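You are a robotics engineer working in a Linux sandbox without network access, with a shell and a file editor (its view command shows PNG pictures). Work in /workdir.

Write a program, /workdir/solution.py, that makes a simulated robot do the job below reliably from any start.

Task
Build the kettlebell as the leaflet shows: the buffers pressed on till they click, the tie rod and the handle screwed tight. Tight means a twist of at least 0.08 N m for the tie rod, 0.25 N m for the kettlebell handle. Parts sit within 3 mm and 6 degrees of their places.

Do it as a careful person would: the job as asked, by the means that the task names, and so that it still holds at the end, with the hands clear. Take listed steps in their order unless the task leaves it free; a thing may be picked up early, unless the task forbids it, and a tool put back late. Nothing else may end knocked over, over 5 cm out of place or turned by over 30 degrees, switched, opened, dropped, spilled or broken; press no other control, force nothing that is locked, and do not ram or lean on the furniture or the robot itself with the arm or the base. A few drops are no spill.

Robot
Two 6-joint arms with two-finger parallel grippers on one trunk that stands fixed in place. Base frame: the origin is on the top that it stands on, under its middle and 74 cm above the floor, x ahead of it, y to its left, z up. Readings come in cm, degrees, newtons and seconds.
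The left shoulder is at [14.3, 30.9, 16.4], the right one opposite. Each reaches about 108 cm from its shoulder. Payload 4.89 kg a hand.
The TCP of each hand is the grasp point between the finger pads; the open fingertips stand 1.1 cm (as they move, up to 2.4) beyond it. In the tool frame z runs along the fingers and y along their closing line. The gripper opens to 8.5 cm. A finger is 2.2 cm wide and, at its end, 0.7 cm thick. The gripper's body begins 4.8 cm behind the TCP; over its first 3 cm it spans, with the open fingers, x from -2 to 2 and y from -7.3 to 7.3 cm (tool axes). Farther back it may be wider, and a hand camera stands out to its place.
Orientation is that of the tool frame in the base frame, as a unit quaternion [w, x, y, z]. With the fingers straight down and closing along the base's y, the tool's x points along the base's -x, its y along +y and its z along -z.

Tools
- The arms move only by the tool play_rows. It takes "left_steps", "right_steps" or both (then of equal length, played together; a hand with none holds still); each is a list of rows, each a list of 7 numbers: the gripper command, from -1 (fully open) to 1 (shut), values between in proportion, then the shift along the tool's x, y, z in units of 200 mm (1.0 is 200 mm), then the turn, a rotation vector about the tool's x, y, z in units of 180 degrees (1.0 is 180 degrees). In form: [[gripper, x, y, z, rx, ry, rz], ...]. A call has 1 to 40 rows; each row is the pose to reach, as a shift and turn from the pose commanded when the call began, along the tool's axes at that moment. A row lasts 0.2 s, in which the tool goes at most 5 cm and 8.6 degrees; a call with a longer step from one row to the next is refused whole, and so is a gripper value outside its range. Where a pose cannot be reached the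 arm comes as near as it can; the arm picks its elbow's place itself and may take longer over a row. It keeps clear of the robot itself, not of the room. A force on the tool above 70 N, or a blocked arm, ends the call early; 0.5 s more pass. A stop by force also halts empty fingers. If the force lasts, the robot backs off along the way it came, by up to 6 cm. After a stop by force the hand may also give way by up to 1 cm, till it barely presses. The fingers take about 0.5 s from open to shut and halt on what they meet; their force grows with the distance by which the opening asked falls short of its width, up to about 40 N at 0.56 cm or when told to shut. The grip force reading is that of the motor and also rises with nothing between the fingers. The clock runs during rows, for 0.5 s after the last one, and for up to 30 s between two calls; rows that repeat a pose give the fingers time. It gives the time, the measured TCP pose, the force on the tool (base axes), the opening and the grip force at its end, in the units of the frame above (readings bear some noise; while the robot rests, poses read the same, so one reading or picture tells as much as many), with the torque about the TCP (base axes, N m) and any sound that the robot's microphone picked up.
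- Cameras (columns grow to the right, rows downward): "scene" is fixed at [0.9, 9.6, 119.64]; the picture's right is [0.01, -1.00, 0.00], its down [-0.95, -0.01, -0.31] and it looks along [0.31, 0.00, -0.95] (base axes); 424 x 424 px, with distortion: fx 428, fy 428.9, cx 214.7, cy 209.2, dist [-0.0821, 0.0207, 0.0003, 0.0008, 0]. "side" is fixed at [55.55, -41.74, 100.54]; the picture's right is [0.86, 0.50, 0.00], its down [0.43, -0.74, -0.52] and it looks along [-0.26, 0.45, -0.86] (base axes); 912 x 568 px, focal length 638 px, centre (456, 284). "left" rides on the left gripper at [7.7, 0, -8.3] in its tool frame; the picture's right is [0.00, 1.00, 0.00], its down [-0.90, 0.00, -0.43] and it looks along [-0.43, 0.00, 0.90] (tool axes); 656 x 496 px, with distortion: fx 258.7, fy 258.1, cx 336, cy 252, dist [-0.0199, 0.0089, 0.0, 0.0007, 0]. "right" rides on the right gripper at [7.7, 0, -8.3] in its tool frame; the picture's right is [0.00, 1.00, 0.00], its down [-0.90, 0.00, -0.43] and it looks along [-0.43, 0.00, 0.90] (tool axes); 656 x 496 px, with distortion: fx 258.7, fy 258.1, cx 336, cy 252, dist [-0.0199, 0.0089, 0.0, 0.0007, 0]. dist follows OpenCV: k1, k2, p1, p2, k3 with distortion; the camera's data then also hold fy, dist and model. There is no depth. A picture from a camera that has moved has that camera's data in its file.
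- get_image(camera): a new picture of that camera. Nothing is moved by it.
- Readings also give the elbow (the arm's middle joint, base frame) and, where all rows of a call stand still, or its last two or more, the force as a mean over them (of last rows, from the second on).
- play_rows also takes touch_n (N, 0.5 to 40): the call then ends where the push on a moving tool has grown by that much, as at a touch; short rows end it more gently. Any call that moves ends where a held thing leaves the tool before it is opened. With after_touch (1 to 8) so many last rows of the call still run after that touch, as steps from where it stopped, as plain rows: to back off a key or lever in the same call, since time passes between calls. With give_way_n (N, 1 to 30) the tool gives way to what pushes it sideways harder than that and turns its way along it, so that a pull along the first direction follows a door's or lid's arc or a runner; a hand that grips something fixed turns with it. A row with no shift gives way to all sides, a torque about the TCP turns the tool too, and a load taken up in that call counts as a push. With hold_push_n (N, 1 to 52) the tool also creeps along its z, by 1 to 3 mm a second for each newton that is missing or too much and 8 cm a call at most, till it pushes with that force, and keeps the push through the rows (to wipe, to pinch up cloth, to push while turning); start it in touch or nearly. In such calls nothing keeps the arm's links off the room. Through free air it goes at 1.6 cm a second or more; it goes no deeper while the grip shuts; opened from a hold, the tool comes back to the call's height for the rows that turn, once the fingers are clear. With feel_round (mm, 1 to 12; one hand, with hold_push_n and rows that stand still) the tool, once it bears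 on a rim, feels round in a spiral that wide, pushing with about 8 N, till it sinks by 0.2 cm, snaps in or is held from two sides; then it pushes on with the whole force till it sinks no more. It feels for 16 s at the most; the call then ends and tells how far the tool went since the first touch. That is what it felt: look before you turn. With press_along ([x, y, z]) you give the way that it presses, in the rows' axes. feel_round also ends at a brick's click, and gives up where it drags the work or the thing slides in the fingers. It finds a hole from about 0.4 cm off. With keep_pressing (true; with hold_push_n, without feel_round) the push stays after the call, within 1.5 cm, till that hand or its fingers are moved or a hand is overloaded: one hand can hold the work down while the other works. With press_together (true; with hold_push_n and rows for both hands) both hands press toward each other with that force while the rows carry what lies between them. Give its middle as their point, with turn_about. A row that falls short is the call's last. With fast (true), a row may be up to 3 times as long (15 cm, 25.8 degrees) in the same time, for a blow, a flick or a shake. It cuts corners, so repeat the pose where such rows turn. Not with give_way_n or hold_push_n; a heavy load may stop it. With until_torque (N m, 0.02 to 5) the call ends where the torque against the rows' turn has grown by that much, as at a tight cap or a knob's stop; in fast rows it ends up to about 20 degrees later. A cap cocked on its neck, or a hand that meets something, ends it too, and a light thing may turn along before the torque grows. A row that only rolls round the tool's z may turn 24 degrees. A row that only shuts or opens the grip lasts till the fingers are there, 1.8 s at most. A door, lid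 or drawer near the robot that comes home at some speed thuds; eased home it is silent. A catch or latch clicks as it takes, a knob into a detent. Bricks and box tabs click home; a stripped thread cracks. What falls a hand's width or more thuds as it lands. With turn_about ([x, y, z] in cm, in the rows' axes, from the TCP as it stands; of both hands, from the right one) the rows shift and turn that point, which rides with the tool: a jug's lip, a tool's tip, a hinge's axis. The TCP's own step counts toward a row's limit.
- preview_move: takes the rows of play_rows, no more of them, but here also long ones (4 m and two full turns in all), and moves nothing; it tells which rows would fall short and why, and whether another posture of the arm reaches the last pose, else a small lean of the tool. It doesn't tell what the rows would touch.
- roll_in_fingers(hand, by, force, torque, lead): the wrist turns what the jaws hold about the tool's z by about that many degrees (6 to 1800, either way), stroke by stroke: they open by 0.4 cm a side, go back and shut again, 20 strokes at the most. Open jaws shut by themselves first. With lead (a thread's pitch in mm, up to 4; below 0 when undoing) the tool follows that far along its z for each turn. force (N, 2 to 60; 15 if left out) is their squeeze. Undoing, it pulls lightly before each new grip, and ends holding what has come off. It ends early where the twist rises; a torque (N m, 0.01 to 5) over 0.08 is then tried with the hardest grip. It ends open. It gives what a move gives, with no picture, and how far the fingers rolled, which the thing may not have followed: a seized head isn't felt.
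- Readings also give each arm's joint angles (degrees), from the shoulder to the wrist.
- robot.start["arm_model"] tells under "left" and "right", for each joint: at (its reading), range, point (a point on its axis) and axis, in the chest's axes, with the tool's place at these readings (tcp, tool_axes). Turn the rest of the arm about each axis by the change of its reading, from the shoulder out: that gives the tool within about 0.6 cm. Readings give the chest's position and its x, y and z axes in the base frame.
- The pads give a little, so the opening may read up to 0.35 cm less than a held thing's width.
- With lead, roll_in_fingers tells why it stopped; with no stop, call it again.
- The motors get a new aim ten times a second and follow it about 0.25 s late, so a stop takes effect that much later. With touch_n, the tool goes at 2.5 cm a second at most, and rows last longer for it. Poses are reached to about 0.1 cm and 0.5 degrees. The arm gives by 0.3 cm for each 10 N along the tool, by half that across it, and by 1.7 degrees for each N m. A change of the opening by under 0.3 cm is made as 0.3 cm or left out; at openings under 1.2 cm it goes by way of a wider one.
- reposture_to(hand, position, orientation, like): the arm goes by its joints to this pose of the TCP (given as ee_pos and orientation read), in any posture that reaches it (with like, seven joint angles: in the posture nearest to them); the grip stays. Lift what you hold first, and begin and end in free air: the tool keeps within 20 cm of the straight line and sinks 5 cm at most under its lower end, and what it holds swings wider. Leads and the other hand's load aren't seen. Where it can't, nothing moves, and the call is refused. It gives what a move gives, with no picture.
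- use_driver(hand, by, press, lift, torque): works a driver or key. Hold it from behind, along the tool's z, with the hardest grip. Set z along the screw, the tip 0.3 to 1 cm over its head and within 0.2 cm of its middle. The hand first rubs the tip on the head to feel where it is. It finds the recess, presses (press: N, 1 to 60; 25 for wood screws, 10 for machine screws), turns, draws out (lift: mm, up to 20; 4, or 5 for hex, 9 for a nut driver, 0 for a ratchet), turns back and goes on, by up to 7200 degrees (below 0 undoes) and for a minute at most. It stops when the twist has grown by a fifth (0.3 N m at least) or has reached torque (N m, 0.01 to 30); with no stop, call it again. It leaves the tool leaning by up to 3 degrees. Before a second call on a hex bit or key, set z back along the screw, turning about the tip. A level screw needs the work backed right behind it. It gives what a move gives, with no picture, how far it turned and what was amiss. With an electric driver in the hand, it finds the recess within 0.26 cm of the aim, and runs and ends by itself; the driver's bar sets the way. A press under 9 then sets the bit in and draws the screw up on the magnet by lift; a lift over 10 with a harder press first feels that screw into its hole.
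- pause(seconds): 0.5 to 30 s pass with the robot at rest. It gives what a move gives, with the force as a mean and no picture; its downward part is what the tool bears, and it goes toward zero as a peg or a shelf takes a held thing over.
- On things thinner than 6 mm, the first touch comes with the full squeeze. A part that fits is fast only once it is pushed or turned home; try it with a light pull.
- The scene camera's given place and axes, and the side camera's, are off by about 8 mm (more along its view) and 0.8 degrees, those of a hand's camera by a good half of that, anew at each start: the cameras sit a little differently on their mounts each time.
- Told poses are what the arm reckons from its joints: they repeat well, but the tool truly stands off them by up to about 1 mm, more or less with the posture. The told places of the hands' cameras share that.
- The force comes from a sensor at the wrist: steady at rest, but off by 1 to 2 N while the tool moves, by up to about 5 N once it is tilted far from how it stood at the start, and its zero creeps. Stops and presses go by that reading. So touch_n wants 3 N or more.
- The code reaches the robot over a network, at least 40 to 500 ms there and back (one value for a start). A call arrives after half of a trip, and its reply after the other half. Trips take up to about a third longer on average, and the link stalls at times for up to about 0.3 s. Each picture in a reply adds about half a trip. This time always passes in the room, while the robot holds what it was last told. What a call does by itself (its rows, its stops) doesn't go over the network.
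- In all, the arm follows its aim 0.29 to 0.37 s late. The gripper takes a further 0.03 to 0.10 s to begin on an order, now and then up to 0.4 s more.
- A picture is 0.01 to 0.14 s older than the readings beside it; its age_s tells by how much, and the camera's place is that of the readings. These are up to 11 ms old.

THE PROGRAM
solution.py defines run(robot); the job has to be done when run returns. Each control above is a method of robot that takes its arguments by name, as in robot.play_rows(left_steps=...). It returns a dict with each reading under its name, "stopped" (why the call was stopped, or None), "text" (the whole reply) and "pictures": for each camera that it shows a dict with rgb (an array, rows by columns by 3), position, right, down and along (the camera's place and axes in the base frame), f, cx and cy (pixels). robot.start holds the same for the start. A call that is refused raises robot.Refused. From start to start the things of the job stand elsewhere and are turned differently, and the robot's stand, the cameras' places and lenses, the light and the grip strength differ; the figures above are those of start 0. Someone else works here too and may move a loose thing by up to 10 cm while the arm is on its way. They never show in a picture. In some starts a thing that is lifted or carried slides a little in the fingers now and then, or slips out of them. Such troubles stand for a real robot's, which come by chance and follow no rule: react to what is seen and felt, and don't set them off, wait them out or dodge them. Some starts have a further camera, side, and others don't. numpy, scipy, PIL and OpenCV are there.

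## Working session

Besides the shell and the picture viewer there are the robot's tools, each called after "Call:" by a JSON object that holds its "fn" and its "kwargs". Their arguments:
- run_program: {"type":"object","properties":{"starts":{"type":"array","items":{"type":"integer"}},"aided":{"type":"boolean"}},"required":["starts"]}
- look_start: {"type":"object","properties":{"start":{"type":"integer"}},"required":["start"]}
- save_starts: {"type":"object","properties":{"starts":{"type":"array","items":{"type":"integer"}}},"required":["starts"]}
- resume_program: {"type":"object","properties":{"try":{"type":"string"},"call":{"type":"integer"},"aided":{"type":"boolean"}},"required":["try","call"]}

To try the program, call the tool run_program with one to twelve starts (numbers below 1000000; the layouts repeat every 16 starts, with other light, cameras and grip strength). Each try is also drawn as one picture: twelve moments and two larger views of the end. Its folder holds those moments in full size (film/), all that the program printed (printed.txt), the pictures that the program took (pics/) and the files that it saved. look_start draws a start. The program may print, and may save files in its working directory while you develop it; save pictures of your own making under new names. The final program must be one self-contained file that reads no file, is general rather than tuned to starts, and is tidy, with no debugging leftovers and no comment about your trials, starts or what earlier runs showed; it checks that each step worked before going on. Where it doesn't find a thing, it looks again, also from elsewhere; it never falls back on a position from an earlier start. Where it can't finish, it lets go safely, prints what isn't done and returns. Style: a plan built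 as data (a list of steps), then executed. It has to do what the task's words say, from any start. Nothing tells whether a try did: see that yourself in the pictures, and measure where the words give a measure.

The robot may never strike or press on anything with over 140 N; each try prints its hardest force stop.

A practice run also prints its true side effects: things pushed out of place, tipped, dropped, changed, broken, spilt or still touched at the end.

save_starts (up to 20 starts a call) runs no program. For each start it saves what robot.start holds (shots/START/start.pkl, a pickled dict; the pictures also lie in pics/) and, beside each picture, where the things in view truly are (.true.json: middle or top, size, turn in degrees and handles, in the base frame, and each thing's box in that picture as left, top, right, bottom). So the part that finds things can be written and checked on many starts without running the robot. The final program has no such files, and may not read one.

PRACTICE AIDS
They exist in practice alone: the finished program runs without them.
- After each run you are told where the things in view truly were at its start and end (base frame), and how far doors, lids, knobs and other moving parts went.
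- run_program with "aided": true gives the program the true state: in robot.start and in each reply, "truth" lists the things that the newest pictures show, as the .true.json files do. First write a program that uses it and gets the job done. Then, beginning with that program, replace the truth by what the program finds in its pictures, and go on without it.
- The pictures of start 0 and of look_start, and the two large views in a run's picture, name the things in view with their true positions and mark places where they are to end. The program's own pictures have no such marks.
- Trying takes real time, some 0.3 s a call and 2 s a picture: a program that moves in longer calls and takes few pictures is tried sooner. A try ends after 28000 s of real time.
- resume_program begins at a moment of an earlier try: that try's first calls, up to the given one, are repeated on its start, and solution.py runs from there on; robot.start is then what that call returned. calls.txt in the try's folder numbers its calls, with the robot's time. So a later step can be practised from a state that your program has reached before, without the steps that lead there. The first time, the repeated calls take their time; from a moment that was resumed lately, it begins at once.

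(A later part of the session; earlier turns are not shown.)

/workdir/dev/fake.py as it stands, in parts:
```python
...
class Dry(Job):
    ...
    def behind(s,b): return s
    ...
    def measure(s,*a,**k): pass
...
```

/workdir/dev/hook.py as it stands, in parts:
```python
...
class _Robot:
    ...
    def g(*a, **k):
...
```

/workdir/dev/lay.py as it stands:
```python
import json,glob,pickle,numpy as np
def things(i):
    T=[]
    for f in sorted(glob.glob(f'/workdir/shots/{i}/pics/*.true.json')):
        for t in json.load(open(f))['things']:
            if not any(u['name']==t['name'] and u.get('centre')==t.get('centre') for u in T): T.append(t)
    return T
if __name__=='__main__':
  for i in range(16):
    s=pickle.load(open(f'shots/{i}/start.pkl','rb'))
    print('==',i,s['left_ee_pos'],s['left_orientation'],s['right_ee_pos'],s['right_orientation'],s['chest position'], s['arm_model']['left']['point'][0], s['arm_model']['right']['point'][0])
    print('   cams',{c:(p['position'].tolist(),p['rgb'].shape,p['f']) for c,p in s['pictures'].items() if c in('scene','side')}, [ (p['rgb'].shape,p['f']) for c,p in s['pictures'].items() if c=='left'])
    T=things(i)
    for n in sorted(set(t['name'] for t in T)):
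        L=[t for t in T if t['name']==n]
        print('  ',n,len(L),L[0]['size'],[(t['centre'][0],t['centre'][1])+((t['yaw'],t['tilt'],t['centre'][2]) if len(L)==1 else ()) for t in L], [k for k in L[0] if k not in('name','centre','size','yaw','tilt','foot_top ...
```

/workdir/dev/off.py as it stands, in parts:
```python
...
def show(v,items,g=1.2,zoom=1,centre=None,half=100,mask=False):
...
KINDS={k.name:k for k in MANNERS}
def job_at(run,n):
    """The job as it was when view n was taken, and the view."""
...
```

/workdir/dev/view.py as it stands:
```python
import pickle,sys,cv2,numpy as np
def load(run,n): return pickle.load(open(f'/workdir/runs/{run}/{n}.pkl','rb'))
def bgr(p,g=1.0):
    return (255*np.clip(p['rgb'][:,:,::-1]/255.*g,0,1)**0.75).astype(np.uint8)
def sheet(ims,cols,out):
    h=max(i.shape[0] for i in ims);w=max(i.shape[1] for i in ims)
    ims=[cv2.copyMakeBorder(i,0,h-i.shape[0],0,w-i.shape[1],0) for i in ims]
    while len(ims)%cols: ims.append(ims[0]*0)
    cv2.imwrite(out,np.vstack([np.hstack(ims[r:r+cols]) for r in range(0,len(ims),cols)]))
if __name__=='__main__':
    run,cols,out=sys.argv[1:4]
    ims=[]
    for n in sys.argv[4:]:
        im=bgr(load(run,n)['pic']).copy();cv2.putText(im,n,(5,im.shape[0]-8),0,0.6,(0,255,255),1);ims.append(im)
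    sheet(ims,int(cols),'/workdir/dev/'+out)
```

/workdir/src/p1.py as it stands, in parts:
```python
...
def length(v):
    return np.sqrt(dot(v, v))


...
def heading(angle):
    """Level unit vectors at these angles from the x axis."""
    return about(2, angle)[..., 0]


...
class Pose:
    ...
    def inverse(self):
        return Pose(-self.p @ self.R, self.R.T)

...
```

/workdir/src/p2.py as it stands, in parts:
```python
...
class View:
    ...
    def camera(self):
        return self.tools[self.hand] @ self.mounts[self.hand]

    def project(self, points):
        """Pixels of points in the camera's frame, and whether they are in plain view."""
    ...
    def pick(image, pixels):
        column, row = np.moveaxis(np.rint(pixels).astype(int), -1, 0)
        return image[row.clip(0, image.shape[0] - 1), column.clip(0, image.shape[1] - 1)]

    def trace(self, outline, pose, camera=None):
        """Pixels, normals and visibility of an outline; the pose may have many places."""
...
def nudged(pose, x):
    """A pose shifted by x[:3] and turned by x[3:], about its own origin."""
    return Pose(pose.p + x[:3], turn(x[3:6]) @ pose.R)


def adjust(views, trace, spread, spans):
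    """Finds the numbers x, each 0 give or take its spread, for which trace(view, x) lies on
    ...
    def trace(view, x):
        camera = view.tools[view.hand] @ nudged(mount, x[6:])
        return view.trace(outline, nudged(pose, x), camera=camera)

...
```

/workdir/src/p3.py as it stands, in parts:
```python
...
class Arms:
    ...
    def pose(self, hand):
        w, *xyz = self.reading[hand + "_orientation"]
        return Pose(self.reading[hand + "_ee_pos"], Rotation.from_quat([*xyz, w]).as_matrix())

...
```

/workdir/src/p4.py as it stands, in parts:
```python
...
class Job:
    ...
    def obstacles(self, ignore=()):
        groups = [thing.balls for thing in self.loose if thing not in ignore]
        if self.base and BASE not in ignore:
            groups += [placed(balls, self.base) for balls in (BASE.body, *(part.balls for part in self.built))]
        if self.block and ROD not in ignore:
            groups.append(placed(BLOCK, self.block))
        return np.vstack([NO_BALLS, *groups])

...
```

```bash
cd /workdir && sed -n '/===== insert_weight (4/,/===== insert_weight (5/p' runs/025_start23/log.txt | grep -v -E "adjust|settle|LOOK" | cut -c1-150 | head -70
```

```text
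===== insert_weight (4,) call 252
> bring weight [-2.05 -3.55  2.4 ] [240, 420] f
  #253 t453 L 12r  [24.84  4.12 59.93] y-44.7 l0.1 w4.0 F[ 0.   0.2 -0.2] T[-0.03 -0.04 -0.01]  
  #254 t457 R 15r  [21.7  24.13 13.7 ] y125.6 l15.2 w1.48 F[0.5 0.4 1. ] T[-0.02  0.08 -0.01]  
  > take right weight<[26.33 17.77  1.69] yaw 35.4 lean 90.0> rank 75 False
    #256 t458 R 2r  [21.69 24.14 13.69] y125.6 l15.2 w5.56 F[0.4 0.5 1.2] T[-0.03  0.06 -0.01]  
    > refind right weight<[26.33 17.77  1.69] yaw 35.4 lean 90.0>
      =  weight<[26.38 17.77  1.69] yaw 35.9 lean 90.0> (0.2s)
    #258 t460 R 2r  [21.69 24.14 13.69] y125.6 l15.2 w5.56 F[0.5 0.2 1. ] T[0.01 0.08 0.  ]  
    #259 t465 R 7r {'touch_n': 5} [23.47 21.78  2.77] y126.2 l15.1 w5.56 F[-0.2  0.5  1.1] T[-0.04  0.    0.  ]  
    #261 t468 R 2r  [23.43 21.77  2.8 ] y125.9 l15.1 w3.36 F[-0.4  0.8  1.2] T[-0.17 -0.01 -0.02]  
    #262 t470 R 6r  [21.72 24.12 13.79] y126.0 l14.8 w3.36 F[ 0.6  0.4 -4.2] T[ 0.03  0.13 -0.03]  
  > put_down right []
    #263 t473 R 5r  [32.72 14.73 13.76] y149.9 l15.2 w3.36 F[-0.1  0.8 -3.4] T[-0.07  0.11 -0.02]  
    #265 t477 R 6r {'touch_n': 8} [32.64 14.78  4.81] y149.9 l15.2 w3.36 F[ 0.2  1.1 -4. ] T[-0.1   0.11 -0.03]  
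    #266 t480 R 9r {'touch_n': 4} [32.69 14.8   2.81] y149.9 l15.2 w3.36 F[-0.7  0.8 -1.9] T[-0.06  0.09 -0.01] stopped in row 9 (right hand): the for
    #267 t481 R 2r  [32.69 14.8   2.81] y149.9 l15.2 w5.6 F[0.2 0.4 1.3] T[-0.05  0.06 -0.01]  
    #268 t483 R 6r  [30.07 16.29 13.76] y149.9 l15.2 w5.6 F[-0.2  0.3  1.1] T[-0.04 -0.01  0.  ]  
  NoWay right <[22.62 20.57 13.7 ] yaw -30.0 lean 135.0> the other arm cannot make way
  NoWay right <[22.62 20.57 13.7 ] yaw 150.0 lean 135.0> the other arm cannot make way
  #269 t484 R 2r  [30.08 16.29 13.75] y149.9 l15.2 w5.6 F[-0.2  0.3  1.2] T[-0.04 -0.01 -0.01]  
  > take right weight<[36.98 12.28  1.69] yaw 60.0 lean 90.0> rank 75 False
    #271 t486 R 2r  [30.08 16.29 13.75] y149.9 l15.2 w5.6 F[-0.2  0.4  1.2] T[-0.05  0.    0.  ]  
    > refind right weight<[36.98 12.28  1.69] yaw 60.0 lean 90.0>
      =  weight<[36.51 12.27  1.69] yaw 60.1 lean 90.0> (0.2s)
    #273 t487 R 2r  [29.67 16.27 13.81] y149.9 l15.2 w5.6 F[0.  0.8 0.5] T[-0.09  0.01 -0.02]  
    #274 t492 R 7r {'touch_n': 5} [32.16 14.76  2.78] y149.9 l15.2 w5.6 F[-0.4  0.7  1. ] T[-0.09 -0.02 -0.01]  
    #276 t494 R 2r  [32.24 14.72  2.8 ] y150.0 l15.1 w3.32 F[-0.8  1.3  1.1] T[-0.1   0.06 -0.03]  
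    #277 t496 R 6r  [29.65 16.25 13.8 ] y150.1 l15.0 w3.32 F[-0.7  0.4 -3.7] T[0.   0.01 0.  ]  
  > put_down right []
    #278 t499 R 2r  [28.7  18.77 13.77] y149.9 l15.2 w3.32 F[ 0.5  0.8 -3.8] T[-0.05  0.16 -0.03]  
    #280 t504 R 6r {'touch_n': 8} [28.79 18.72  4.81] y149.9 l15.2 w3.32 F[ 0.2  1.1 -3.4] T[-0.08  0.15 -0.02]  
    #281 t506 R 9r {'touch_n': 4} [28.75 18.76  2.79] y149.9 l15.2 w3.32 F[ 0.4  0.2 -0.7] T[-0.08  0.09  0.  ]  
    #282 t507 R 2r  [28.75 18.76  2.68] y149.9 l15.3 w5.56 F[-0.5  0.8  1.2] T[-0.1  -0.04  0.  ]  
    #283 t509 R 6r  [26.15 20.18 13.78] y149.9 l15.3 w5.56 F[-0.7  0.3  0.6] T[-0.03 -0.09  0.  ]  
  NoWay right <[18.62 24.57 13.7 ] yaw -30.0 lean 135.0> the other arm cannot make way
  NoWay right <[18.62 24.57 13.7 ] yaw 150.0 lean 135.0> the other arm cannot make way
  #284 t510 R 2r  [26.17 20.17 13.8 ] y149.8 l14.7 w5.56 F[0.1 0.8 0.9] T[-0.1   0.02 -0.04]  
  > take right weight<[32.98 16.28  1.69] yaw 60.0 lean 90.0> rank 75 False
    #286 t512 R 2r  [26.17 20.17 13.8 ] y150.0 l14.7 w5.56 F[0.3 1.1 0.8] T[-0.15  0.05 -0.05]  
    > refind right weight<[32.98 16.28  1.69] yaw 60.0 lean 90.0>
      =  weight<[33.29 15.87  1.69] yaw 60.4 lean 90.0> (0.2s)
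    #288 t513 R 2r  [26.41 19.77 13.8 ] y150.4 l14.9 w5.56 F[-0.3  1.   1.1] T[-0.14  0.   -0.03]  
    #289 t518 R 7r {'touch_n': 5} [28.99 18.3   2.81] y150.4 l14.9 w5.56 F[0.1 1.7 1.7] T[-0.21  0.07 -0.05]  
    #291 t520 R 2r  [28.95 18.3   2.82] y150.4 l14.9 w3.36 F[-0.3  1.1  1.6] T[-0.09  0.14 -0.03]  
    #292 t522 R 6r  [26.4  19.81 13.84] y150.5 l14.9 w3.36 F[-0.4  1.1 -4.5] T[-0.1   0.01 -0.04]  
  > put_down right []
    #293 t525 R 3r  [32.7  18.76 13.83] y150.0 l14.8 w3.36 F[-0.1  1.1 -4.4] T[-0.13  0.05 -0.03]  
    #295 t530 R 6r {'touch_n': 8} [32.68 18.78  4.81] y150.0 l14.8 w3.36 F[ 0.   0.8 -3.1] T[-0.06  0.1  -0.01]  
    #296 t533 R 9r {'touch_n': 4} [32.68 18.79  2.82] y150.0 l14.8 w3.36 F[ 0.2  1.  -1.4] T[-0.1   0.04  0.  ] stopped in row 9 (right hand): the for
    #297 t534 R 2r  [32.68 18.79  2.82] y150.0 l14.8 w5.6 F[-0.2  1.   1.3] T[-0.12  0.   -0.02]  
    #298 t536 R 6r  [30.18 20.24 13.86] y150.0 l14.8 w5.6 F[-0.6  0.8  1.3] T[-0.09 -0.04 -0.03]  
  NoWay right <[22.62 24.57 13.7 ] yaw -30.0 lean 135.0> the other arm cannot make way
  NoWay right <[22.62 24.57 13.7 ] yaw 150.0 lean 135.0> the other arm cannot make way
  #299 t537 R 2r  [30.19 20.24 13.84] y150.0 l14.8 w5.6 F[-0.3  0.9  1.4] T[-0.11  0.01 -0.05]  
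  > take right weight<[36.98 16.28  1.69] yaw 60.0 lean 90.0> rank 75 False
    #301 t538 R 2r  [30.19 20.25 13.85] y150.0 l14.8 w5.6 F[-0.2  0.9  1.3] T[-0.09  0.01 -0.04]  
    > refind right weight<[36.98 16.28  1.69] yaw 60.0 lean 90.0>
      =  weight<[37.1  16.54  1.69] yaw 59.9 lean 90.0> (0.2s)
    #303 t540 R 2r  [30.3  20.54 13.71] y150.0 l14.8 w5.6 F[0.2 1.1 0.6] T[-0.15  0.03 -0.03]  
    #304 t545 R 7r {'touch_n': 5} [32.8  19.03  2.8 ] y150.0 l14.8 w5.6 F[0.3 0.4 2. ] T[-0.03  0.09 -0.01]  
    #306 t546 R 2r  [32.8  19.02  2.79] y150.0 l14.8 w3.32 F[ 1.7 -0.4  1.7] T[-0.03  0.22  0.  ]  
    #307 t548 R 6r  [30.26 20.56 13.81] y150.0 l14.9 w3.32 F[ 0.2  0.6 -4.3] T[-0.04  0.1  -0.03]  
  > put_down right []
    #308 t552 R 3r  [36.62 14.74 13.79] y149.9 l14.9 w3.32 F[-0.9  0.5 -4.2] T[-0.03 -0.03  0.  ]  
    #310 t557 R 6r {'touch_n': 8} [36.73 14.79  4.77] y149.9 l14.6 w3.32 F[ 0.2  0.5 -3.9] T[-0.03  0.11 -0.01]  
    #311 t559 R 9r {'touch_n': 4} [36.69 14.77  2.79] y150.0 l14.8 w3.32 F[-0.4 -0.1 -1.2] T[0.07 0.06 0.02] stopped in row 9 (right hand): the force 
    #312 t560 R 2r  [36.69 14.77  2.78] y150.0 l14.7 w5.56 F[-0.3  0.   1.3] T[ 0.03 -0.01  0.01]  
    #313 t562 R 6r  [34.16 16.22 13.81] y150.0 l14.7 w5.56 F[0.1 0.8 0.9] T[-0.11  0.04 -0.04]  
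  #314 t564 R 5r  [26.63 20.61 13.68] y149.9 l45.1 w5.56 F[1. 2. 3.] T[-0.09  0.31 -0.21]  
```

```bash
cd /workdir && sed -n '/===== press_buffer (1/,/===== press_buffer (2/p' runs/025_start24/log.txt | grep -v -E "settle|LOOK|TEXT" | cut -c1-170 | tail -42; for r in 019_start0 019_start3 019_start4 022_start1 022_start5 022_start6; do echo $r $(sed -n '/===== press_buffer (0/,/===== insert_rod/p' runs/$r/log.txt | grep -c feel_round); done
```

```text
      =  buffer<[ 27.95 -24.88   0.  ] yaw 0.0 lean 0.0> (0.1s)
    #224 t387 R 2r  [ 27.9  -25.05  13.61] y-0.5 l0.3 w4.52 F[-0.5  0.5 -0.1] T[-0.06 -0.07 -0.02]  
    #225 t392 R 7r {'touch_n': 5} [ 27.94 -25.     2.65] y-0.5 l0.3 w4.48 F[-0.4  0.1  0.8] T[ 0.   -0.05  0.  ]  
    #227 t394 R 2r  [ 27.92 -25.     2.67] y-0.5 l0.4 w2.05 F[-0.7 -0.2  0.2] T[ 0.03 -0.06 -0.01]  
    #228 t396 R 6r  [ 27.91 -25.    13.67] y-0.5 l0.3 w2.05 F[-0.3 -0.2 -0.5] T[ 0.04 -0.02 -0.04]  
  #229 t398 L 8r  [38.82 19.35 39.97] y-45.9 l0.1 w3.34 F[ 0.1 -0.2  0.3] T[0.03 0.02 0.01]  
  #230 t401 R 10r  [34.35  4.8  17.49] y-7.5 l0.4 w2.05 F[-1.  -0.2 -0.1] T[ 0.04 -0.13  0.  ]  
  > refind_base v59
    adjust x[-0.05 -0.07  0.    0.    0.    0.29] sup 0.82 n[335 282]
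    =  <[33.74  0.71  0.  ] yaw 22.9 lean 0.0> (0.0s)
  adjust x[ 0.03 -0.    0.    0.    0.    0.  ] sup 0.64 n[37 29]
  > measure_grip right [v59]
    adjust x[ 0.02 -0.02  0.02  0.02 -0.02  0.  ] sup 0.52 n[17 13]
    adjust x[ 0.   -0.02  0.06  0.02 -1.14  0.  ] sup 0.48 n[17 12]
    adjust x[ 0.01 -0.01 -0.73  0.02 -1.82  0.  ] sup 0.50 n[18 13]
    adjust x[ 0.04 -0.02  0.05  0.02  0.05  0.  ] sup 0.22 n[19  6]
    adjust x[-0.04  0.03 -0.01 -0.04 -0.13  0.  ] sup 0.26 n[19  7]
    adjust x[ 0.08  0.02  0.08 -0.03  0.07  0.  ] sup 0.13 n[23  4]
    =  buffer<[-0.   -0.03  2.69] yaw 179.5 lean 179.6> (0.1s)
  #233 t402 R 2r  [34.26  4.81 17.47] y-7.5 l0.4 w2.05 F[-0.4  0.   0. ] T[ 0.01 -0.07  0.01]  
  = [right, <[34.28  4.77  9.3 ] yaw -6.7 lean 0.0>]  (0.7s)
> lower right <[34.28  4.77  9.3 ] yaw -6.7 lean 0.0> 4 0.42
  #234 t405 R 4r {'touch_n': 8} [34.27  4.76 13.26] y-6.9 l0.4 w2.28 F[-0.2  0.   0.1] T[ 0.01 -0.02  0.01]  
  > measure_grip right [v60]
    adjust x[ 0.06 -0.06 -0.1   0.06 -0.31  0.  ] sup 0.67 n[19 18]
    adjust x[ 0.11 -0.06 -0.15  0.07 -1.86  0.  ] sup 0.67 n[19 18]
    adjust x[ 0.1  -0.06 -0.92  0.07 -2.61  0.  ] sup 0.67 n[19 18]
    adjust x[-0.01  0.02 -0.01 -0.03 -0.02  0.  ] sup 0.18 n[20  5]
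    adjust x[ 0.06 -0.03  0.02  0.03  0.03  0.  ] sup 0.27 n[22  8]
    adjust x[-0.05  0.06  0.02 -0.08 -0.05  0.  ] sup 0.30 n[25 10]
    =  buffer<[ 0.05 -0.09  2.59] yaw 179.5 lean 179.3> (0.1s)
  #236 t406 R 2r  [34.38  4.84 13.16] y-6.9 l0.8 w2.32 F[-0.8 -0.3  0.1] T[ 0.04 -0.1   0.  ]  
  #237 t408 R 7r {'touch_n': 4} [34.39  4.85 12.5 ] y-6.9 l0.7 w2.32 F[-2.  -0.1  0.2] T[-0.01 -0.24 -0.01] stopped in row 4 (right hand): the force on the tool changed b
  #238 t425 R 2r {'hold_push_n': 8, 'feel_round': 4} [34.43  4.88 12.1 ] y-6.9 l1.0 w2.32 F[-2.9 -0.3  7.4] T[-0.09 -0.05 -0.02]  
  =  height 0.21 (0.1s)
> press right 28
  #239 t427 R 4r  [34.44  4.93 11.99] y-6.9 l0.9 w2.32 F[-4.9 -3.2 22.6] T[-0.15  0.1  -0.02]  ['heard: snap']
  #240 t428 R 2r  [34.44  4.9  11.99] y-6.9 l0.9 w2.32 F[-1.5 -0.6  6.2] T[0.06 0.02 0.  ]  
> let_go right [2.05 3.55 9.3 ]
  #241 t430 R 2r  [34.44  4.9  11.98] y-6.9 l0.9 w3.38 F[-0.3  0.   0.1] T[ 0.   -0.02 -0.01]  
#242 t431 R 4r  [34.42  4.87 18.82] y-6.9 l0.9 w3.38 F[-0.2 -0.6  0.7] T[ 0.09 -0.04 -0.02]  
===== press_buffer (2,) call 242
019_start0 3
019_start3 2
019_start4 4
022_start1 3
022_start5 4
022_start6 3
```

```bash
cd /workdir && grep -n -B24 -A16 "Setback the hand met something" runs/025_start30/log.txt | grep -v -E "LOOK" | cut -c1-200 | head -64
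```

```text
999-    adjust x[ 0.28  0.05 -1.26  0.11 -0.42  0.  ] sup 0.67 n[53 41]
1000-    adjust x[-0.01 -0.   -0.04  0.08 -0.32  0.  ] sup 0.38 n[55 24]
1001-    adjust x[-0.11 -0.02 -0.04  0.34 -0.93  0.  ] sup 0.32 n[55 20]
1002-    adjust x[-0.03  0.01  0.06 -0.03  1.17  0.  ] sup 0.32 n[58 21]
1003-    =  weight<[0.05 0.06 7.34] yaw 180.0 lean 179.8> (0.1s)
1004-  #456 t990 R 2r  [39.19 -6.83 20.29] y27.1 l0.1 w3.36 F[ 1.3 -0.6 -4.7] T[0.13 0.22 0.04]  
1005-  = [right, <[39.13 -6.83  2.4 ] yaw 26.8 lean 0.0>]  (3.1s)
1006-> lower right <[39.13 -6.83  2.4 ] yaw 26.8 lean 0.0> 6 0.45
1007-  #457 t992 R 2r {'touch_n': 8} [39.21 -6.81 18.35] y27.1 l0.1 w3.36 F[ 0.9 -0.9 -4.6] T[0.16 0.15 0.06]  
1009-  > measure_grip right [v137]
1010-    adjust x[ 0.06  0.   -0.1   0.2  -0.24  0.  ] sup 0.60 n[52 36]
1011-    adjust x[-0.43  0.01  0.31  0.27  3.62  0.  ] sup 0.54 n[55 34]
1012-    adjust x[ 0.07  0.   -0.91  0.3  -0.26  0.  ] sup 0.63 n[52 38]
1013-    adjust x[-0.   -0.02 -0.14  0.18 -0.93  0.  ] sup 0.48 n[53 29]
1014-    adjust x[-0.03 -0.03 -0.    0.12 -2.45  0.  ] sup 0.38 n[55 24]
1015-    adjust x[ 0.04 -0.02 -0.06  0.19 -0.56  0.  ] sup 0.35 n[58 23]
1016-    =  weight<[0.09 0.04 7.24] yaw 180.0 lean 179.6> (0.1s)
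1017-  #459 t993 R 2r  [39.25 -6.74 18.21] y27.1 l0.1 w3.36 F[ 1.3 -0.8 -4.4] T[0.14 0.19 0.04]  
1018-  #460 t996 R 12r {'touch_n': 6} [39.25 -6.8  13.54] y27.1 l0.2 w3.36 F[ 0.4  0.  -3.9] T[0.03 0.08 0.05]  
1019-  #461 t998 R 13r {'touch_n': 6} [39.24 -6.78 10.16] y27.1 l0.1 w3.36 F[ 0.8 -0.8 -1.7] T[0.14 0.12 0.05] stopped in row 11 (right hand): the force on the tool changed by as mu 
1020-  #462 t1016 R 2r {'hold_push_n': 10, 'feel_round': 4} [39.13 -6.54 10.12] y29.3 l1.4 w3.32 F[  3.6 -14.2   4.1] T[-0.39  0.03  0.09]  
1021-     TEXT right joints allow a turn about the tool's z of: [170.0, -170.0] | the right tool went since the first touch: [-0.11, 0.26, -0.03]
1022-  #463 t1017 R 6r {'touch_n': 8} [39.12 -6.5  10.3 ] y29.3 l1.5 w3.32 F[ 0.6 -0.6 -5.1] T[0.1  0.13 0.03] stopped in row 1 (right hand): the force on the tool changed by as muc 
1023:  ! Setback the hand met something
1024-===== g () call 463
1025-> withdraw 
1026-  #464 t1019 R 5r  [39.14 -6.32 18.28] y29.3 l1.5 w3.32 F[ 0.8 -1.1 -4.7] T[0.2  0.13 0.04]  
1027-  NoWay left <[34.16 14.05 28.14] yaw 179.8 lean 119.9> there is no free way
1028-  #465 t1020 L 3r  [34.13 14.08 22.11] y-0.2 l60.1 w5.61 F[-1.8 -0.5  1.1] T[ 0.1  -0.01 -0.05]  
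1029-  > put_down right
1030-    #466 t1025 L 12r  [41.49  5.99 54.45] y1.3 l22.7 w5.61 F[-0.4 -0.1  0.2] T[ 0.05 -0.05 -0.04]  
1031-    #467 t1028 L 13r  [ 45.95   3.32 100.36] y60.8 l90.2 w5.61 F[-4.7  2.   0.4] T[ 0.14  0.01 -0.03]  
1032-    #468 t1031 R 9r  [26.15 18.06 18.27] y30.1 l0.4 w3.32 F[ 0.6 -1.1 -4.4] T[0.18 0.13 0.03]  
1033-    #470 t1035 R 6r {'touch_n': 8} [26.18 18.08  9.22] y30.1 l0.3 w3.32 F[ 0.5 -0.9 -4.3] T[0.16 0.09 0.03]  
1034-    #471 t1037 R 9r {'touch_n': 4} [26.12 18.    7.73] y30.1 l0.3 w3.32 F[ 1.3 -0.9 -2.6] T[0.16 0.19 0.04] stopped in row 8 (right hand): the force on the tool changed by as muc 
1035-    #472 t1039 R 2r  [26.12 18.    7.73] y30.1 l0.3 w5.48 F[ 0.6 -0.7  0.6] T[0.11 0.12 0.03]  
1036-    #473 t1040 R 6r  [26.23 17.99 18.26] y30.1 l0.3 w5.48 F[ 1.2 -0.9 -0.3] T[0.16 0.21 0.02]  
1037-  #474 t1042 R 4r  [26.27 18.04 30.28] y30.1 l0.3 w5.48 F[ 1.  -0.8 -0.2] T[0.14 0.19 0.04]  
```

```bash
cd /workdir && sed -n 925,1003p runs/025_start30/log.txt | grep -v -E "^\s*#[0-9]+ t[0-9]+ [LR] [0-9]+r  |NoWay" | cut -c1-170; cd dev; python3 view.py 025_start30 3 a.png v132 v133 v134 v135 v136 v137
```

```text
      search base [37.2 -3.3]0.77
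      > scan [v121, v122, v123, v124, v125, v126]
        search shell [ 41.4 -30.1]0.74
        search handle [ 16.3 -51.4]0.67 [ 4.8 45. ]0.29
        search tie rod [ 30.5 -18.5]0.58 [36.   2.5]0.27 [36.6 -7. ]0.28 [34.4 -2. ]0.32
        search buffer [ 36.6 -15.1]0.86 [17.7  8.8]0.92 [15.2  2.7]0.86 [ 13.2 -11.1]0.83 [ 34.5 -42.3]0.81 [ 27.8 -38.7]0.84
        adjust x[-0. -0.  0.  0.  0.  0.] sup 0.02 n[149   3]
        adjust x[0. 0. 0. 0. 0. 0.] sup 0.00 n[0 0]
        adjust x[0.01 0.01 0.   0.   0.   0.  ] sup 0.03 n[121   4]
        adjust x[0. 0. 0. 0. 0. 0.] sup 0.00 n[0 0]
        adjust x[-0.   -0.02  0.    0.    0.    0.  ] sup 0.05 n[141   8]
        adjust x[0. 0. 0. 0. 0. 0.] sup 0.00 n[0 0]
        adjust x[ 0.02 -0.03  0.    0.    0.    0.  ] sup 0.12 n[105  13]
        adjust x[0. 0. 0. 0. 0. 0.] sup 0.00 n[0 0]
        adjust x[-0.01  0.04  0.    0.    0.    0.  ] sup 0.10 n[92 10]
        adjust x[0. 0. 0. 0. 0. 0.] sup 0.00 n[0 0]
        adjust x[ 0.04 -0.02  0.    0.    0.    0.  ] sup 0.13 n[118  16]
        adjust x[0. 0. 0. 0. 0. 0.] sup 0.00 n[0 0]
        search weight [-0.9 -3.6]0.39 [-0.5  3.3]0.40 [ 54.6 -14.5]0.32 [ 18.2 -47.4]0.29 [11.6 44.8]0.25
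        =  missing [weight] (5.2s)
      > scan [v121, v122, v123, v124, v125, v126]
        search weight [38.6 30.6]0.71 [ 17.8 -56.6]0.29 [ 36.1 -12.9]0.38 [29.9 -2.7]0.47 [ 26.7 -45.1]0.40
        adjust x[ 0.02 -0.03  0.    0.    0.    0.  ] sup 0.48 n[113  58]
        adjust x[-0.04 -0.01  0.    0.    0.    0.  ] sup 0.47 n[50 27]
        =  missing [] (60.4s)
      =   (69.6s)
    > scan_aloft [v115, v116, v117] [ 41.83 -75.99] [ 69.83 -47.99]
      =  missing [] (0.0s)
    =   (126.5s)
  =   (126.5s)
> bring weight [ 2.05 -3.55  2.4 ] [300, 480] f
  > take left weight<[38.56 30.6   1.69] yaw 89.8 lean 90.0> rank 60 False
    > refind left weight<[38.56 30.6   1.69] yaw 89.8 lean 90.0>
      #432 LOOK v132 left
      settle [0.06 0.04 0.  ] 0.55
      adjust x[-0.01  0.    0.    0.    0.    0.  ] sup 0.11 n[1 1]
      adjust x[ 0.01 -0.04  0.    0.    0.    0.  ] sup 0.43 n[15 10]
      =  weight<[38.62 30.64  1.69] yaw 89.7 lean 90.0> (0.2s)
    #434 t951 L 8r {'touch_n': 5} [43.81 30.62  2.92] y-0.3 l30.1 w5.61 F[-0.3 -0.7  0. ] T[ 0.14 -0.05 -0.02]  
    #435 LOOK v133 left
    settle [ 0.   -0.03  0.  ] 0.43
  > put_down left []
    #440 t966 L 6r {'touch_n': 8} [44.79 14.02  7.18] y-0.2 l60.1 w3.4 F[-1.9 -0.6 -2.5] T[ 0.09  0.22 -0.01]  
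    #441 t968 L 9r {'touch_n': 4} [44.79 13.99  5.84] y-0.2 l60.1 w3.36 F[-1.3 -0.3 -1.8] T[ 0.05  0.19 -0.07] stopped in row 8 (left hand): the force on the tool changed
  > take right weight<[46. 14.  0.] yaw 89.9 lean 0.0> rank 0 False
    > refind right weight<[46. 14.  0.] yaw 89.9 lean 0.0>
      #447 LOOK v134 right
      settle [-0.04  0.1   0.  ] 0.49
      =  weight<[45.96 14.1   0.  ] yaw 89.9 lean 0.0> (0.0s)
    #449 t982 R 7r {'touch_n': 5} [45.99 14.1   7.67] y89.8 l0.2 w5.61 F[ 1.1 -0.8  0. ] T[0.14 0.19 0.05]  
    #450 LOOK v135 right
    settle [0.03 0.15 0.  ] 0.36
  #455 LOOK v136 right
  > refind_base v136
    adjust x[0.   0.13 0.   0.   0.   0.1 ] sup 0.82 n[316 265]
    =  <[37.25 -3.14  0.  ] yaw -3.2 lean 0.0> (0.0s)
  adjust x[ 0.03 -0.03  0.    0.    0.    0.  ] sup 0.88 n[56 56]
  > measure_grip right [v136]
    adjust x[ 0.21  0.04 -0.37  0.04 -0.11  0.  ] sup 0.62 n[53 38]
    adjust x[-0.22  0.04 -0.1   0.28  3.51  0.  ] sup 0.53 n[54 33]
    adjust x[ 0.28  0.05 -1.26  0.11 -0.42  0.  ] sup 0.67 n[53 41]
    adjust x[-0.01 -0.   -0.04  0.08 -0.32  0.  ] sup 0.38 n[55 24]
    adjust x[-0.11 -0.02 -0.04  0.34 -0.93  0.  ] sup 0.32 n[55 20]
    adjust x[-0.03  0.01  0.06 -0.03  1.17  0.  ] sup 0.32 n[58 21]
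    =  weight<[0.05 0.06 7.34] yaw 180.0 lean 179.8> (0.1s)
```

View /workdir/dev/a.png

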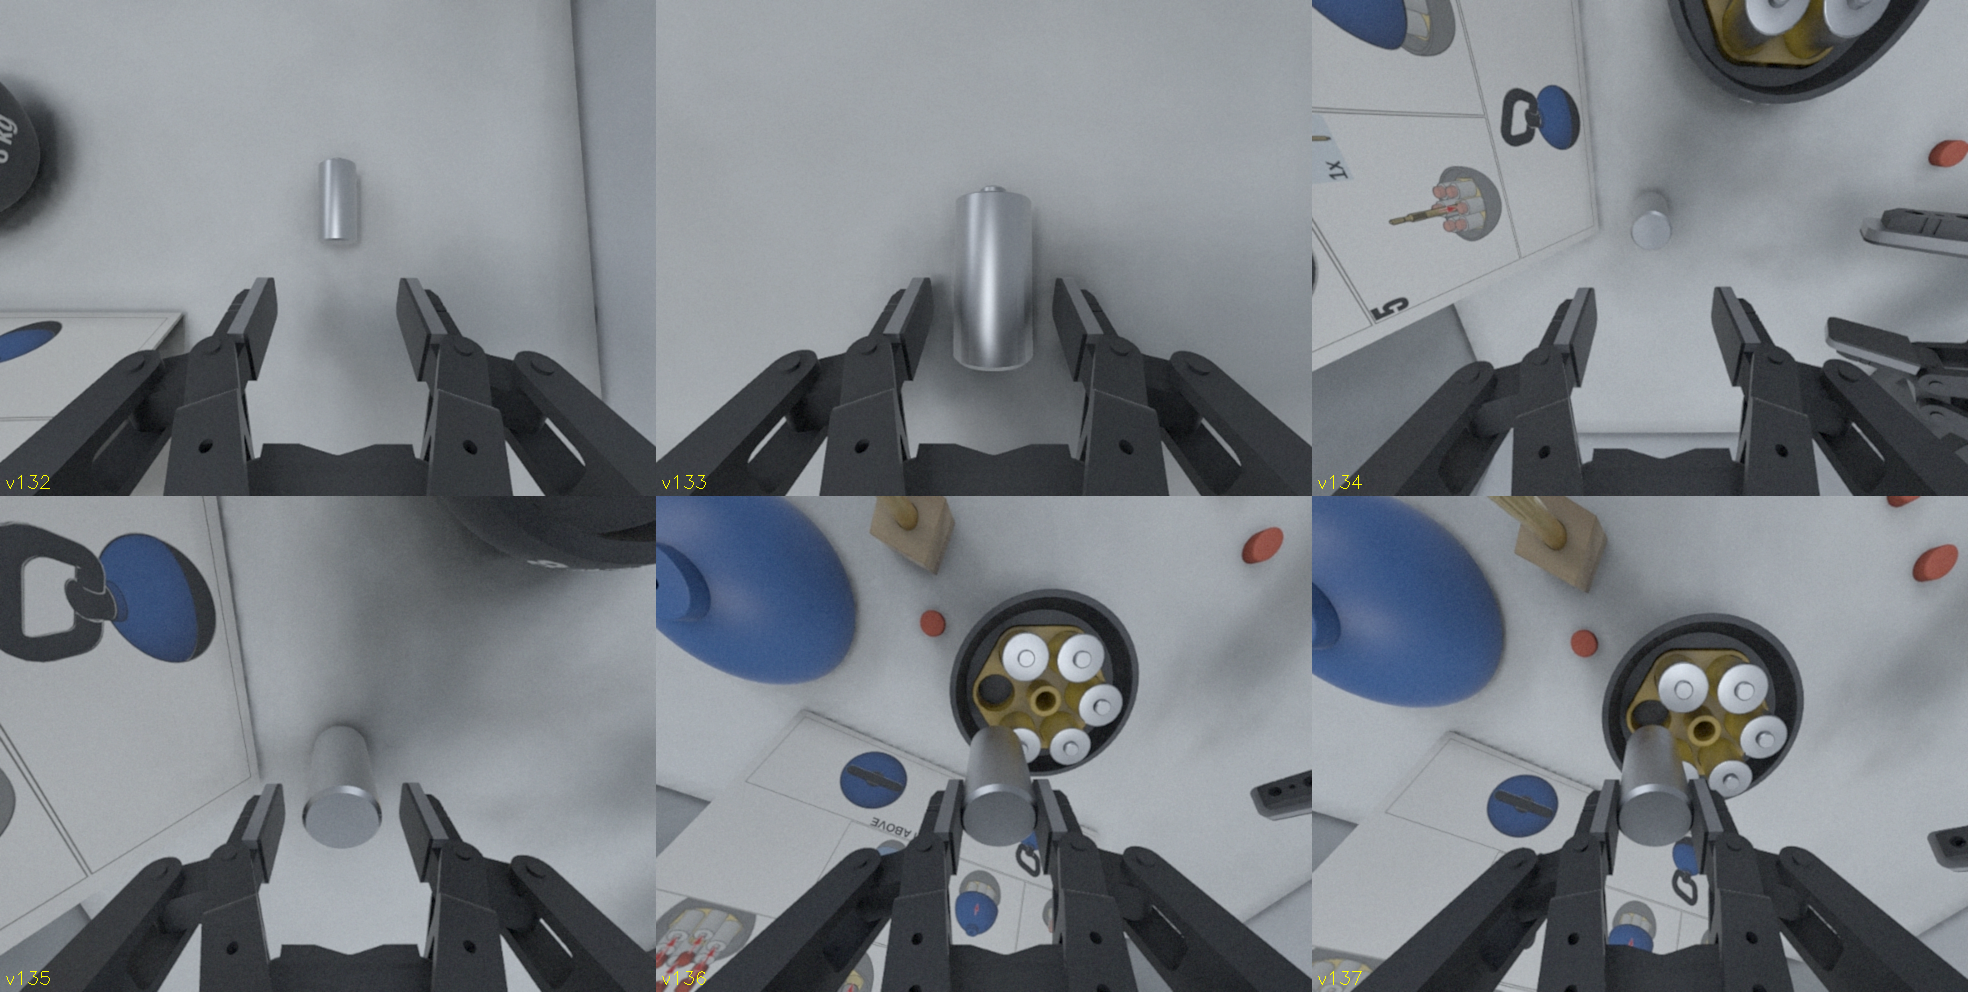

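```bash
cd /workdir/dev && cat > w7.py <<'E'
from off import *
import re,collections
def ev(views,kind,c):
    _,n=adjust(views,lambda view,x:view.trace(kind.telltale,nudged(c,x)),(0.05,0.05,0,0,0,0),(2,1.5));return n.sum(0)
S=collections.defaultdict(list)
for d in sorted(glob.glob('/workdir/runs/019_*')+glob.glob('/workdir/runs/02[2-5]_*')):
    L=[l.strip() for l in open(d+'/log.txt')]
    for i,l in enumerate(L):
        m=re.match(r'> take \w+ (weight|buffer)<\[(.*?)\].*lean (\S+)>',l)
        if not m: continue
        vs=[]
        for x in L[i+1:i+25]:
            if x.startswith(('!','>')) and 'refind' not in x: break
            vs+=re.findall(r'LOOK v(\d+)',x)
        if len(vs)<2: continue
        out=[]
        for n in vs[:2]:
            job,v=job_at(d.split('/')[-1],int(n));xy=np.array(m[2].split(),float);k=KINDS[m[1]]
            t=min((t for t in job.loose if t.kind is k),key=lambda t:min(length(q.p-xy) for q in (t.pose,)));w=v.behind(job.obstacles([t]))
            job.measure(w,t,n==vs[0]);a,b=ev([w],k,t.pose),ev([w],k,t.pose@k.flip);out.append((a,b,round(a[1]-.6*a[0]-b[1]+.6*b[0],1)))
        if float(m[3])>10: print(d[-11:],vs[:2],m[1],m[3],*out)
        else: S[m[1]].append((out[0][2],out[1][2],d[-11:],vs[1],out[1][0],out[1][1]))
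for k,s in S.items():
    print(k,len(s),'far',np.sort([x[0] for x in s])[:12],'close',np.sort([x[1] for x in s])[:12],np.median([x[1] for x in s]));print(sorted(s,key=lambda x:x[1])[:4])
E
python3 w7.py
```

```text
/022_start1 ['59', '60'] weight 90.0 (array([15, 13]), array([0, 0]), np.float64(4.0)) (array([13,  9]), array([0, 0]), np.float64(1.2))
/022_start6 ['58', '59'] weight 90.0 (array([15, 10]), array([0, 0]), np.float64(1.0)) (array([15,  9]), array([0, 0]), np.float64(0.0))
/022_start6 ['60', '61'] weight 90.0 (array([15, 11]), array([0, 0]), np.float64(2.0)) (array([11,  8]), array([0, 0]), np.float64(1.4))
025_start23 ['65', '66'] weight 90.0 (array([9, 8]), array([11,  6]), np.float64(3.2)) (array([0, 0]), array([13,  5]), np.float64(2.8))
025_start23 ['67', '68'] weight 90.0 (array([9, 6]), array([11,  0]), np.float64(7.2)) (array([0, 0]), array([13,  9]), np.float64(-1.2))
025_start23 ['69', '70'] weight 90.0 (array([11,  9]), array([11,  0]), np.float64(9.0)) (array([0, 0]), array([13,  4]), np.float64(3.8))
025_start23 ['71', '72'] weight 90.0 (array([9, 7]), array([11,  2]), np.float64(6.2)) (array([0, 0]), array([13,  3]), np.float64(4.8))
025_start23 ['73', '74'] weight 90.0 (array([15, 14]), array([0, 0]), np.float64(5.0)) (array([13, 10]), array([0, 0]), np.float64(2.2))
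025_start29 ['56', '57'] weight 90.0 (array([15, 11]), array([5, 0]), np.float64(5.0)) (array([5, 4]), array([9, 4]), np.float64(2.4))
025_start30 ['56', '57'] weight 90.0 (array([15, 12]), array([0, 0]), np.float64(3.0)) (array([15, 10]), array([0, 0]), np.float64(1.0))
025_start30 ['132', '133'] weight 90.0 (array([15, 10]), array([1, 1]), np.float64(0.6)) (array([7, 1]), array([7, 6]), np.float64(-5.0))
weight 94 far [-5.  -5.  -5.  -4.4 -3.4 -3.  -2.4 -2.4 -2.  -2.  -1.4 -1. ] close [-5.  -4.4 -4.4 -4.  -4.  -3.4 -3.4 -3.  -2.4 -2.4 -2.4 -2. ] 0.6
[(np.float64(3.0), np.float64(-5.0), '025_start23', '55', array([15,  4]), array([0, 0])), (np.float64(2.0), np.float64(-4.4), '/022_start5', '42', array([14,  4]), array([0, 0])), (np.float64(2.6), np.float64(-4.4), '025_start24', '34', array([14,  4]), array([0, 0])), (np.float64(3.6), np.float64(-4.0), '/022_start5', '38', array([15,  5]), array([0, 0]))]
buffer 87 far [-7.2 -7.2 -7.2 -7.2 -7.2 -7.2 -7.2 -6.2  4.8  5.   5.6  6.2] close [-7.2 -7.2 -7.2 -7.2 -7.2 -6.2 -6.2 -6.2  0.   4.2  5.6  5.8] 9.2
[(np.float64(-7.2), np.float64(-7.2), '/022_start2', '85', array([0, 0]), array([18, 18])), (np.float64(-7.2), np.float64(-7.2), '/022_start2', '91', array([0, 0]), array([18, 18])), (np.float64(-7.2), np.float64(-7.2), '/022_start2', '103', array([0, 0]), array([18, 18])), (np.float64(-7.2), np.float64(-7.2), '/022_start2', '115', array([0, 0]), array([18, 18]))]
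```

```bash
cd /workdir/dev && cat > w8.py <<'E'
from off import *
import re,collections
DISC=np.vstack([r*heading(np.arange(0,360,20))+7.2*Z for r in (.3,.55,.8)])
def rough(v,pose):
    px,seen=v.project(v.camera.inverse()@(pose@DISC));g=length(v.pick(v.grain,px));return g.mean(),np.percentile(g,85),seen.mean()
S=[];ims=[]
for d in sorted(glob.glob('/workdir/runs/019_*')+glob.glob('/workdir/runs/02[2-5]_*')):
    L=[l.strip() for l in open(d+'/log.txt')]
    for i,l in enumerate(L):
        m=re.match(r'> take \w+ (weight)<\[(.*?)\].*lean 0.0>',l)
        if not m: continue
        vs=[]
        for x in L[i+1:i+25]:
            if x.startswith(('!','>')) and 'refind' not in x: break
            vs+=re.findall(r'LOOK v(\d+)',x)
        if len(vs)<2: continue
        out=[]
        for n in vs[:2]:
            job,v=job_at(d.split('/')[-1],int(n));xy=np.array(m[2].split(),float);k=KINDS[m[1]]
            t=min((t for t in job.loose if t.kind is k),key=lambda t:length(t.pose.p-xy));w=v.behind(job.obstacles([t]))
            job.measure(w,t,n==vs[0]);out+=rough(w,t.pose)
        S.append((np.round(out,2),d[-11:],vs[1],show(w,[],zoom=2,centre=t.pose@(7*Z),half=45)))
S.sort(key=lambda s:s[0][3])
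for s in S[:12]+S[-2:]: print(*s[:3])
print(np.sort([s[0][0] for s in S])[:10],np.sort([s[0][1] for s in S])[:10])
cv2.imwrite('a.png',np.hstack([s[3] for s in S[:8]+S[-2:]]))
E
python3 w8.py
```

```text
[0.26 0.46 1.   0.11 0.18 1.  ] 025_start30 135
[0.49 0.73 1.   0.33 0.64 1.  ] 025_start23 31
[0.43 0.63 1.   0.33 0.61 1.  ] 025_start26 42
[0.46 0.67 1.   0.33 0.68 1.  ] 025_start26 46
[0.55 0.78 1.   0.33 0.59 1.  ] 025_start28 53
[0.53 0.76 1.   0.33 0.59 1.  ] 025_start31 43
[0.43 0.66 1.   0.34 0.65 1.  ] 025_start26 30
[0.47 0.71 1.   0.34 0.6  1.  ] 025_start31 47
[0.51 0.76 1.   0.34 0.6  1.  ] 025_start31 51
[0.51 0.73 1.   0.35 0.58 1.  ] /022_start1 51
[0.41 0.62 1.   0.35 0.62 1.  ] /022_start1 62
[0.55 0.75 1.   0.35 0.61 1.  ] 025_start28 38
[0.38 0.57 1.   0.58 0.88 1.  ] 025_start27 46
[0.56 0.81 1.   0.63 0.8  1.  ] 025_start27 50
[0.26 0.34 0.36 0.38 0.4  0.41 0.41 0.42 0.42 0.43] [0.46 0.56 0.57 0.57 0.6  0.62 0.62 0.63 0.63 0.64]
```

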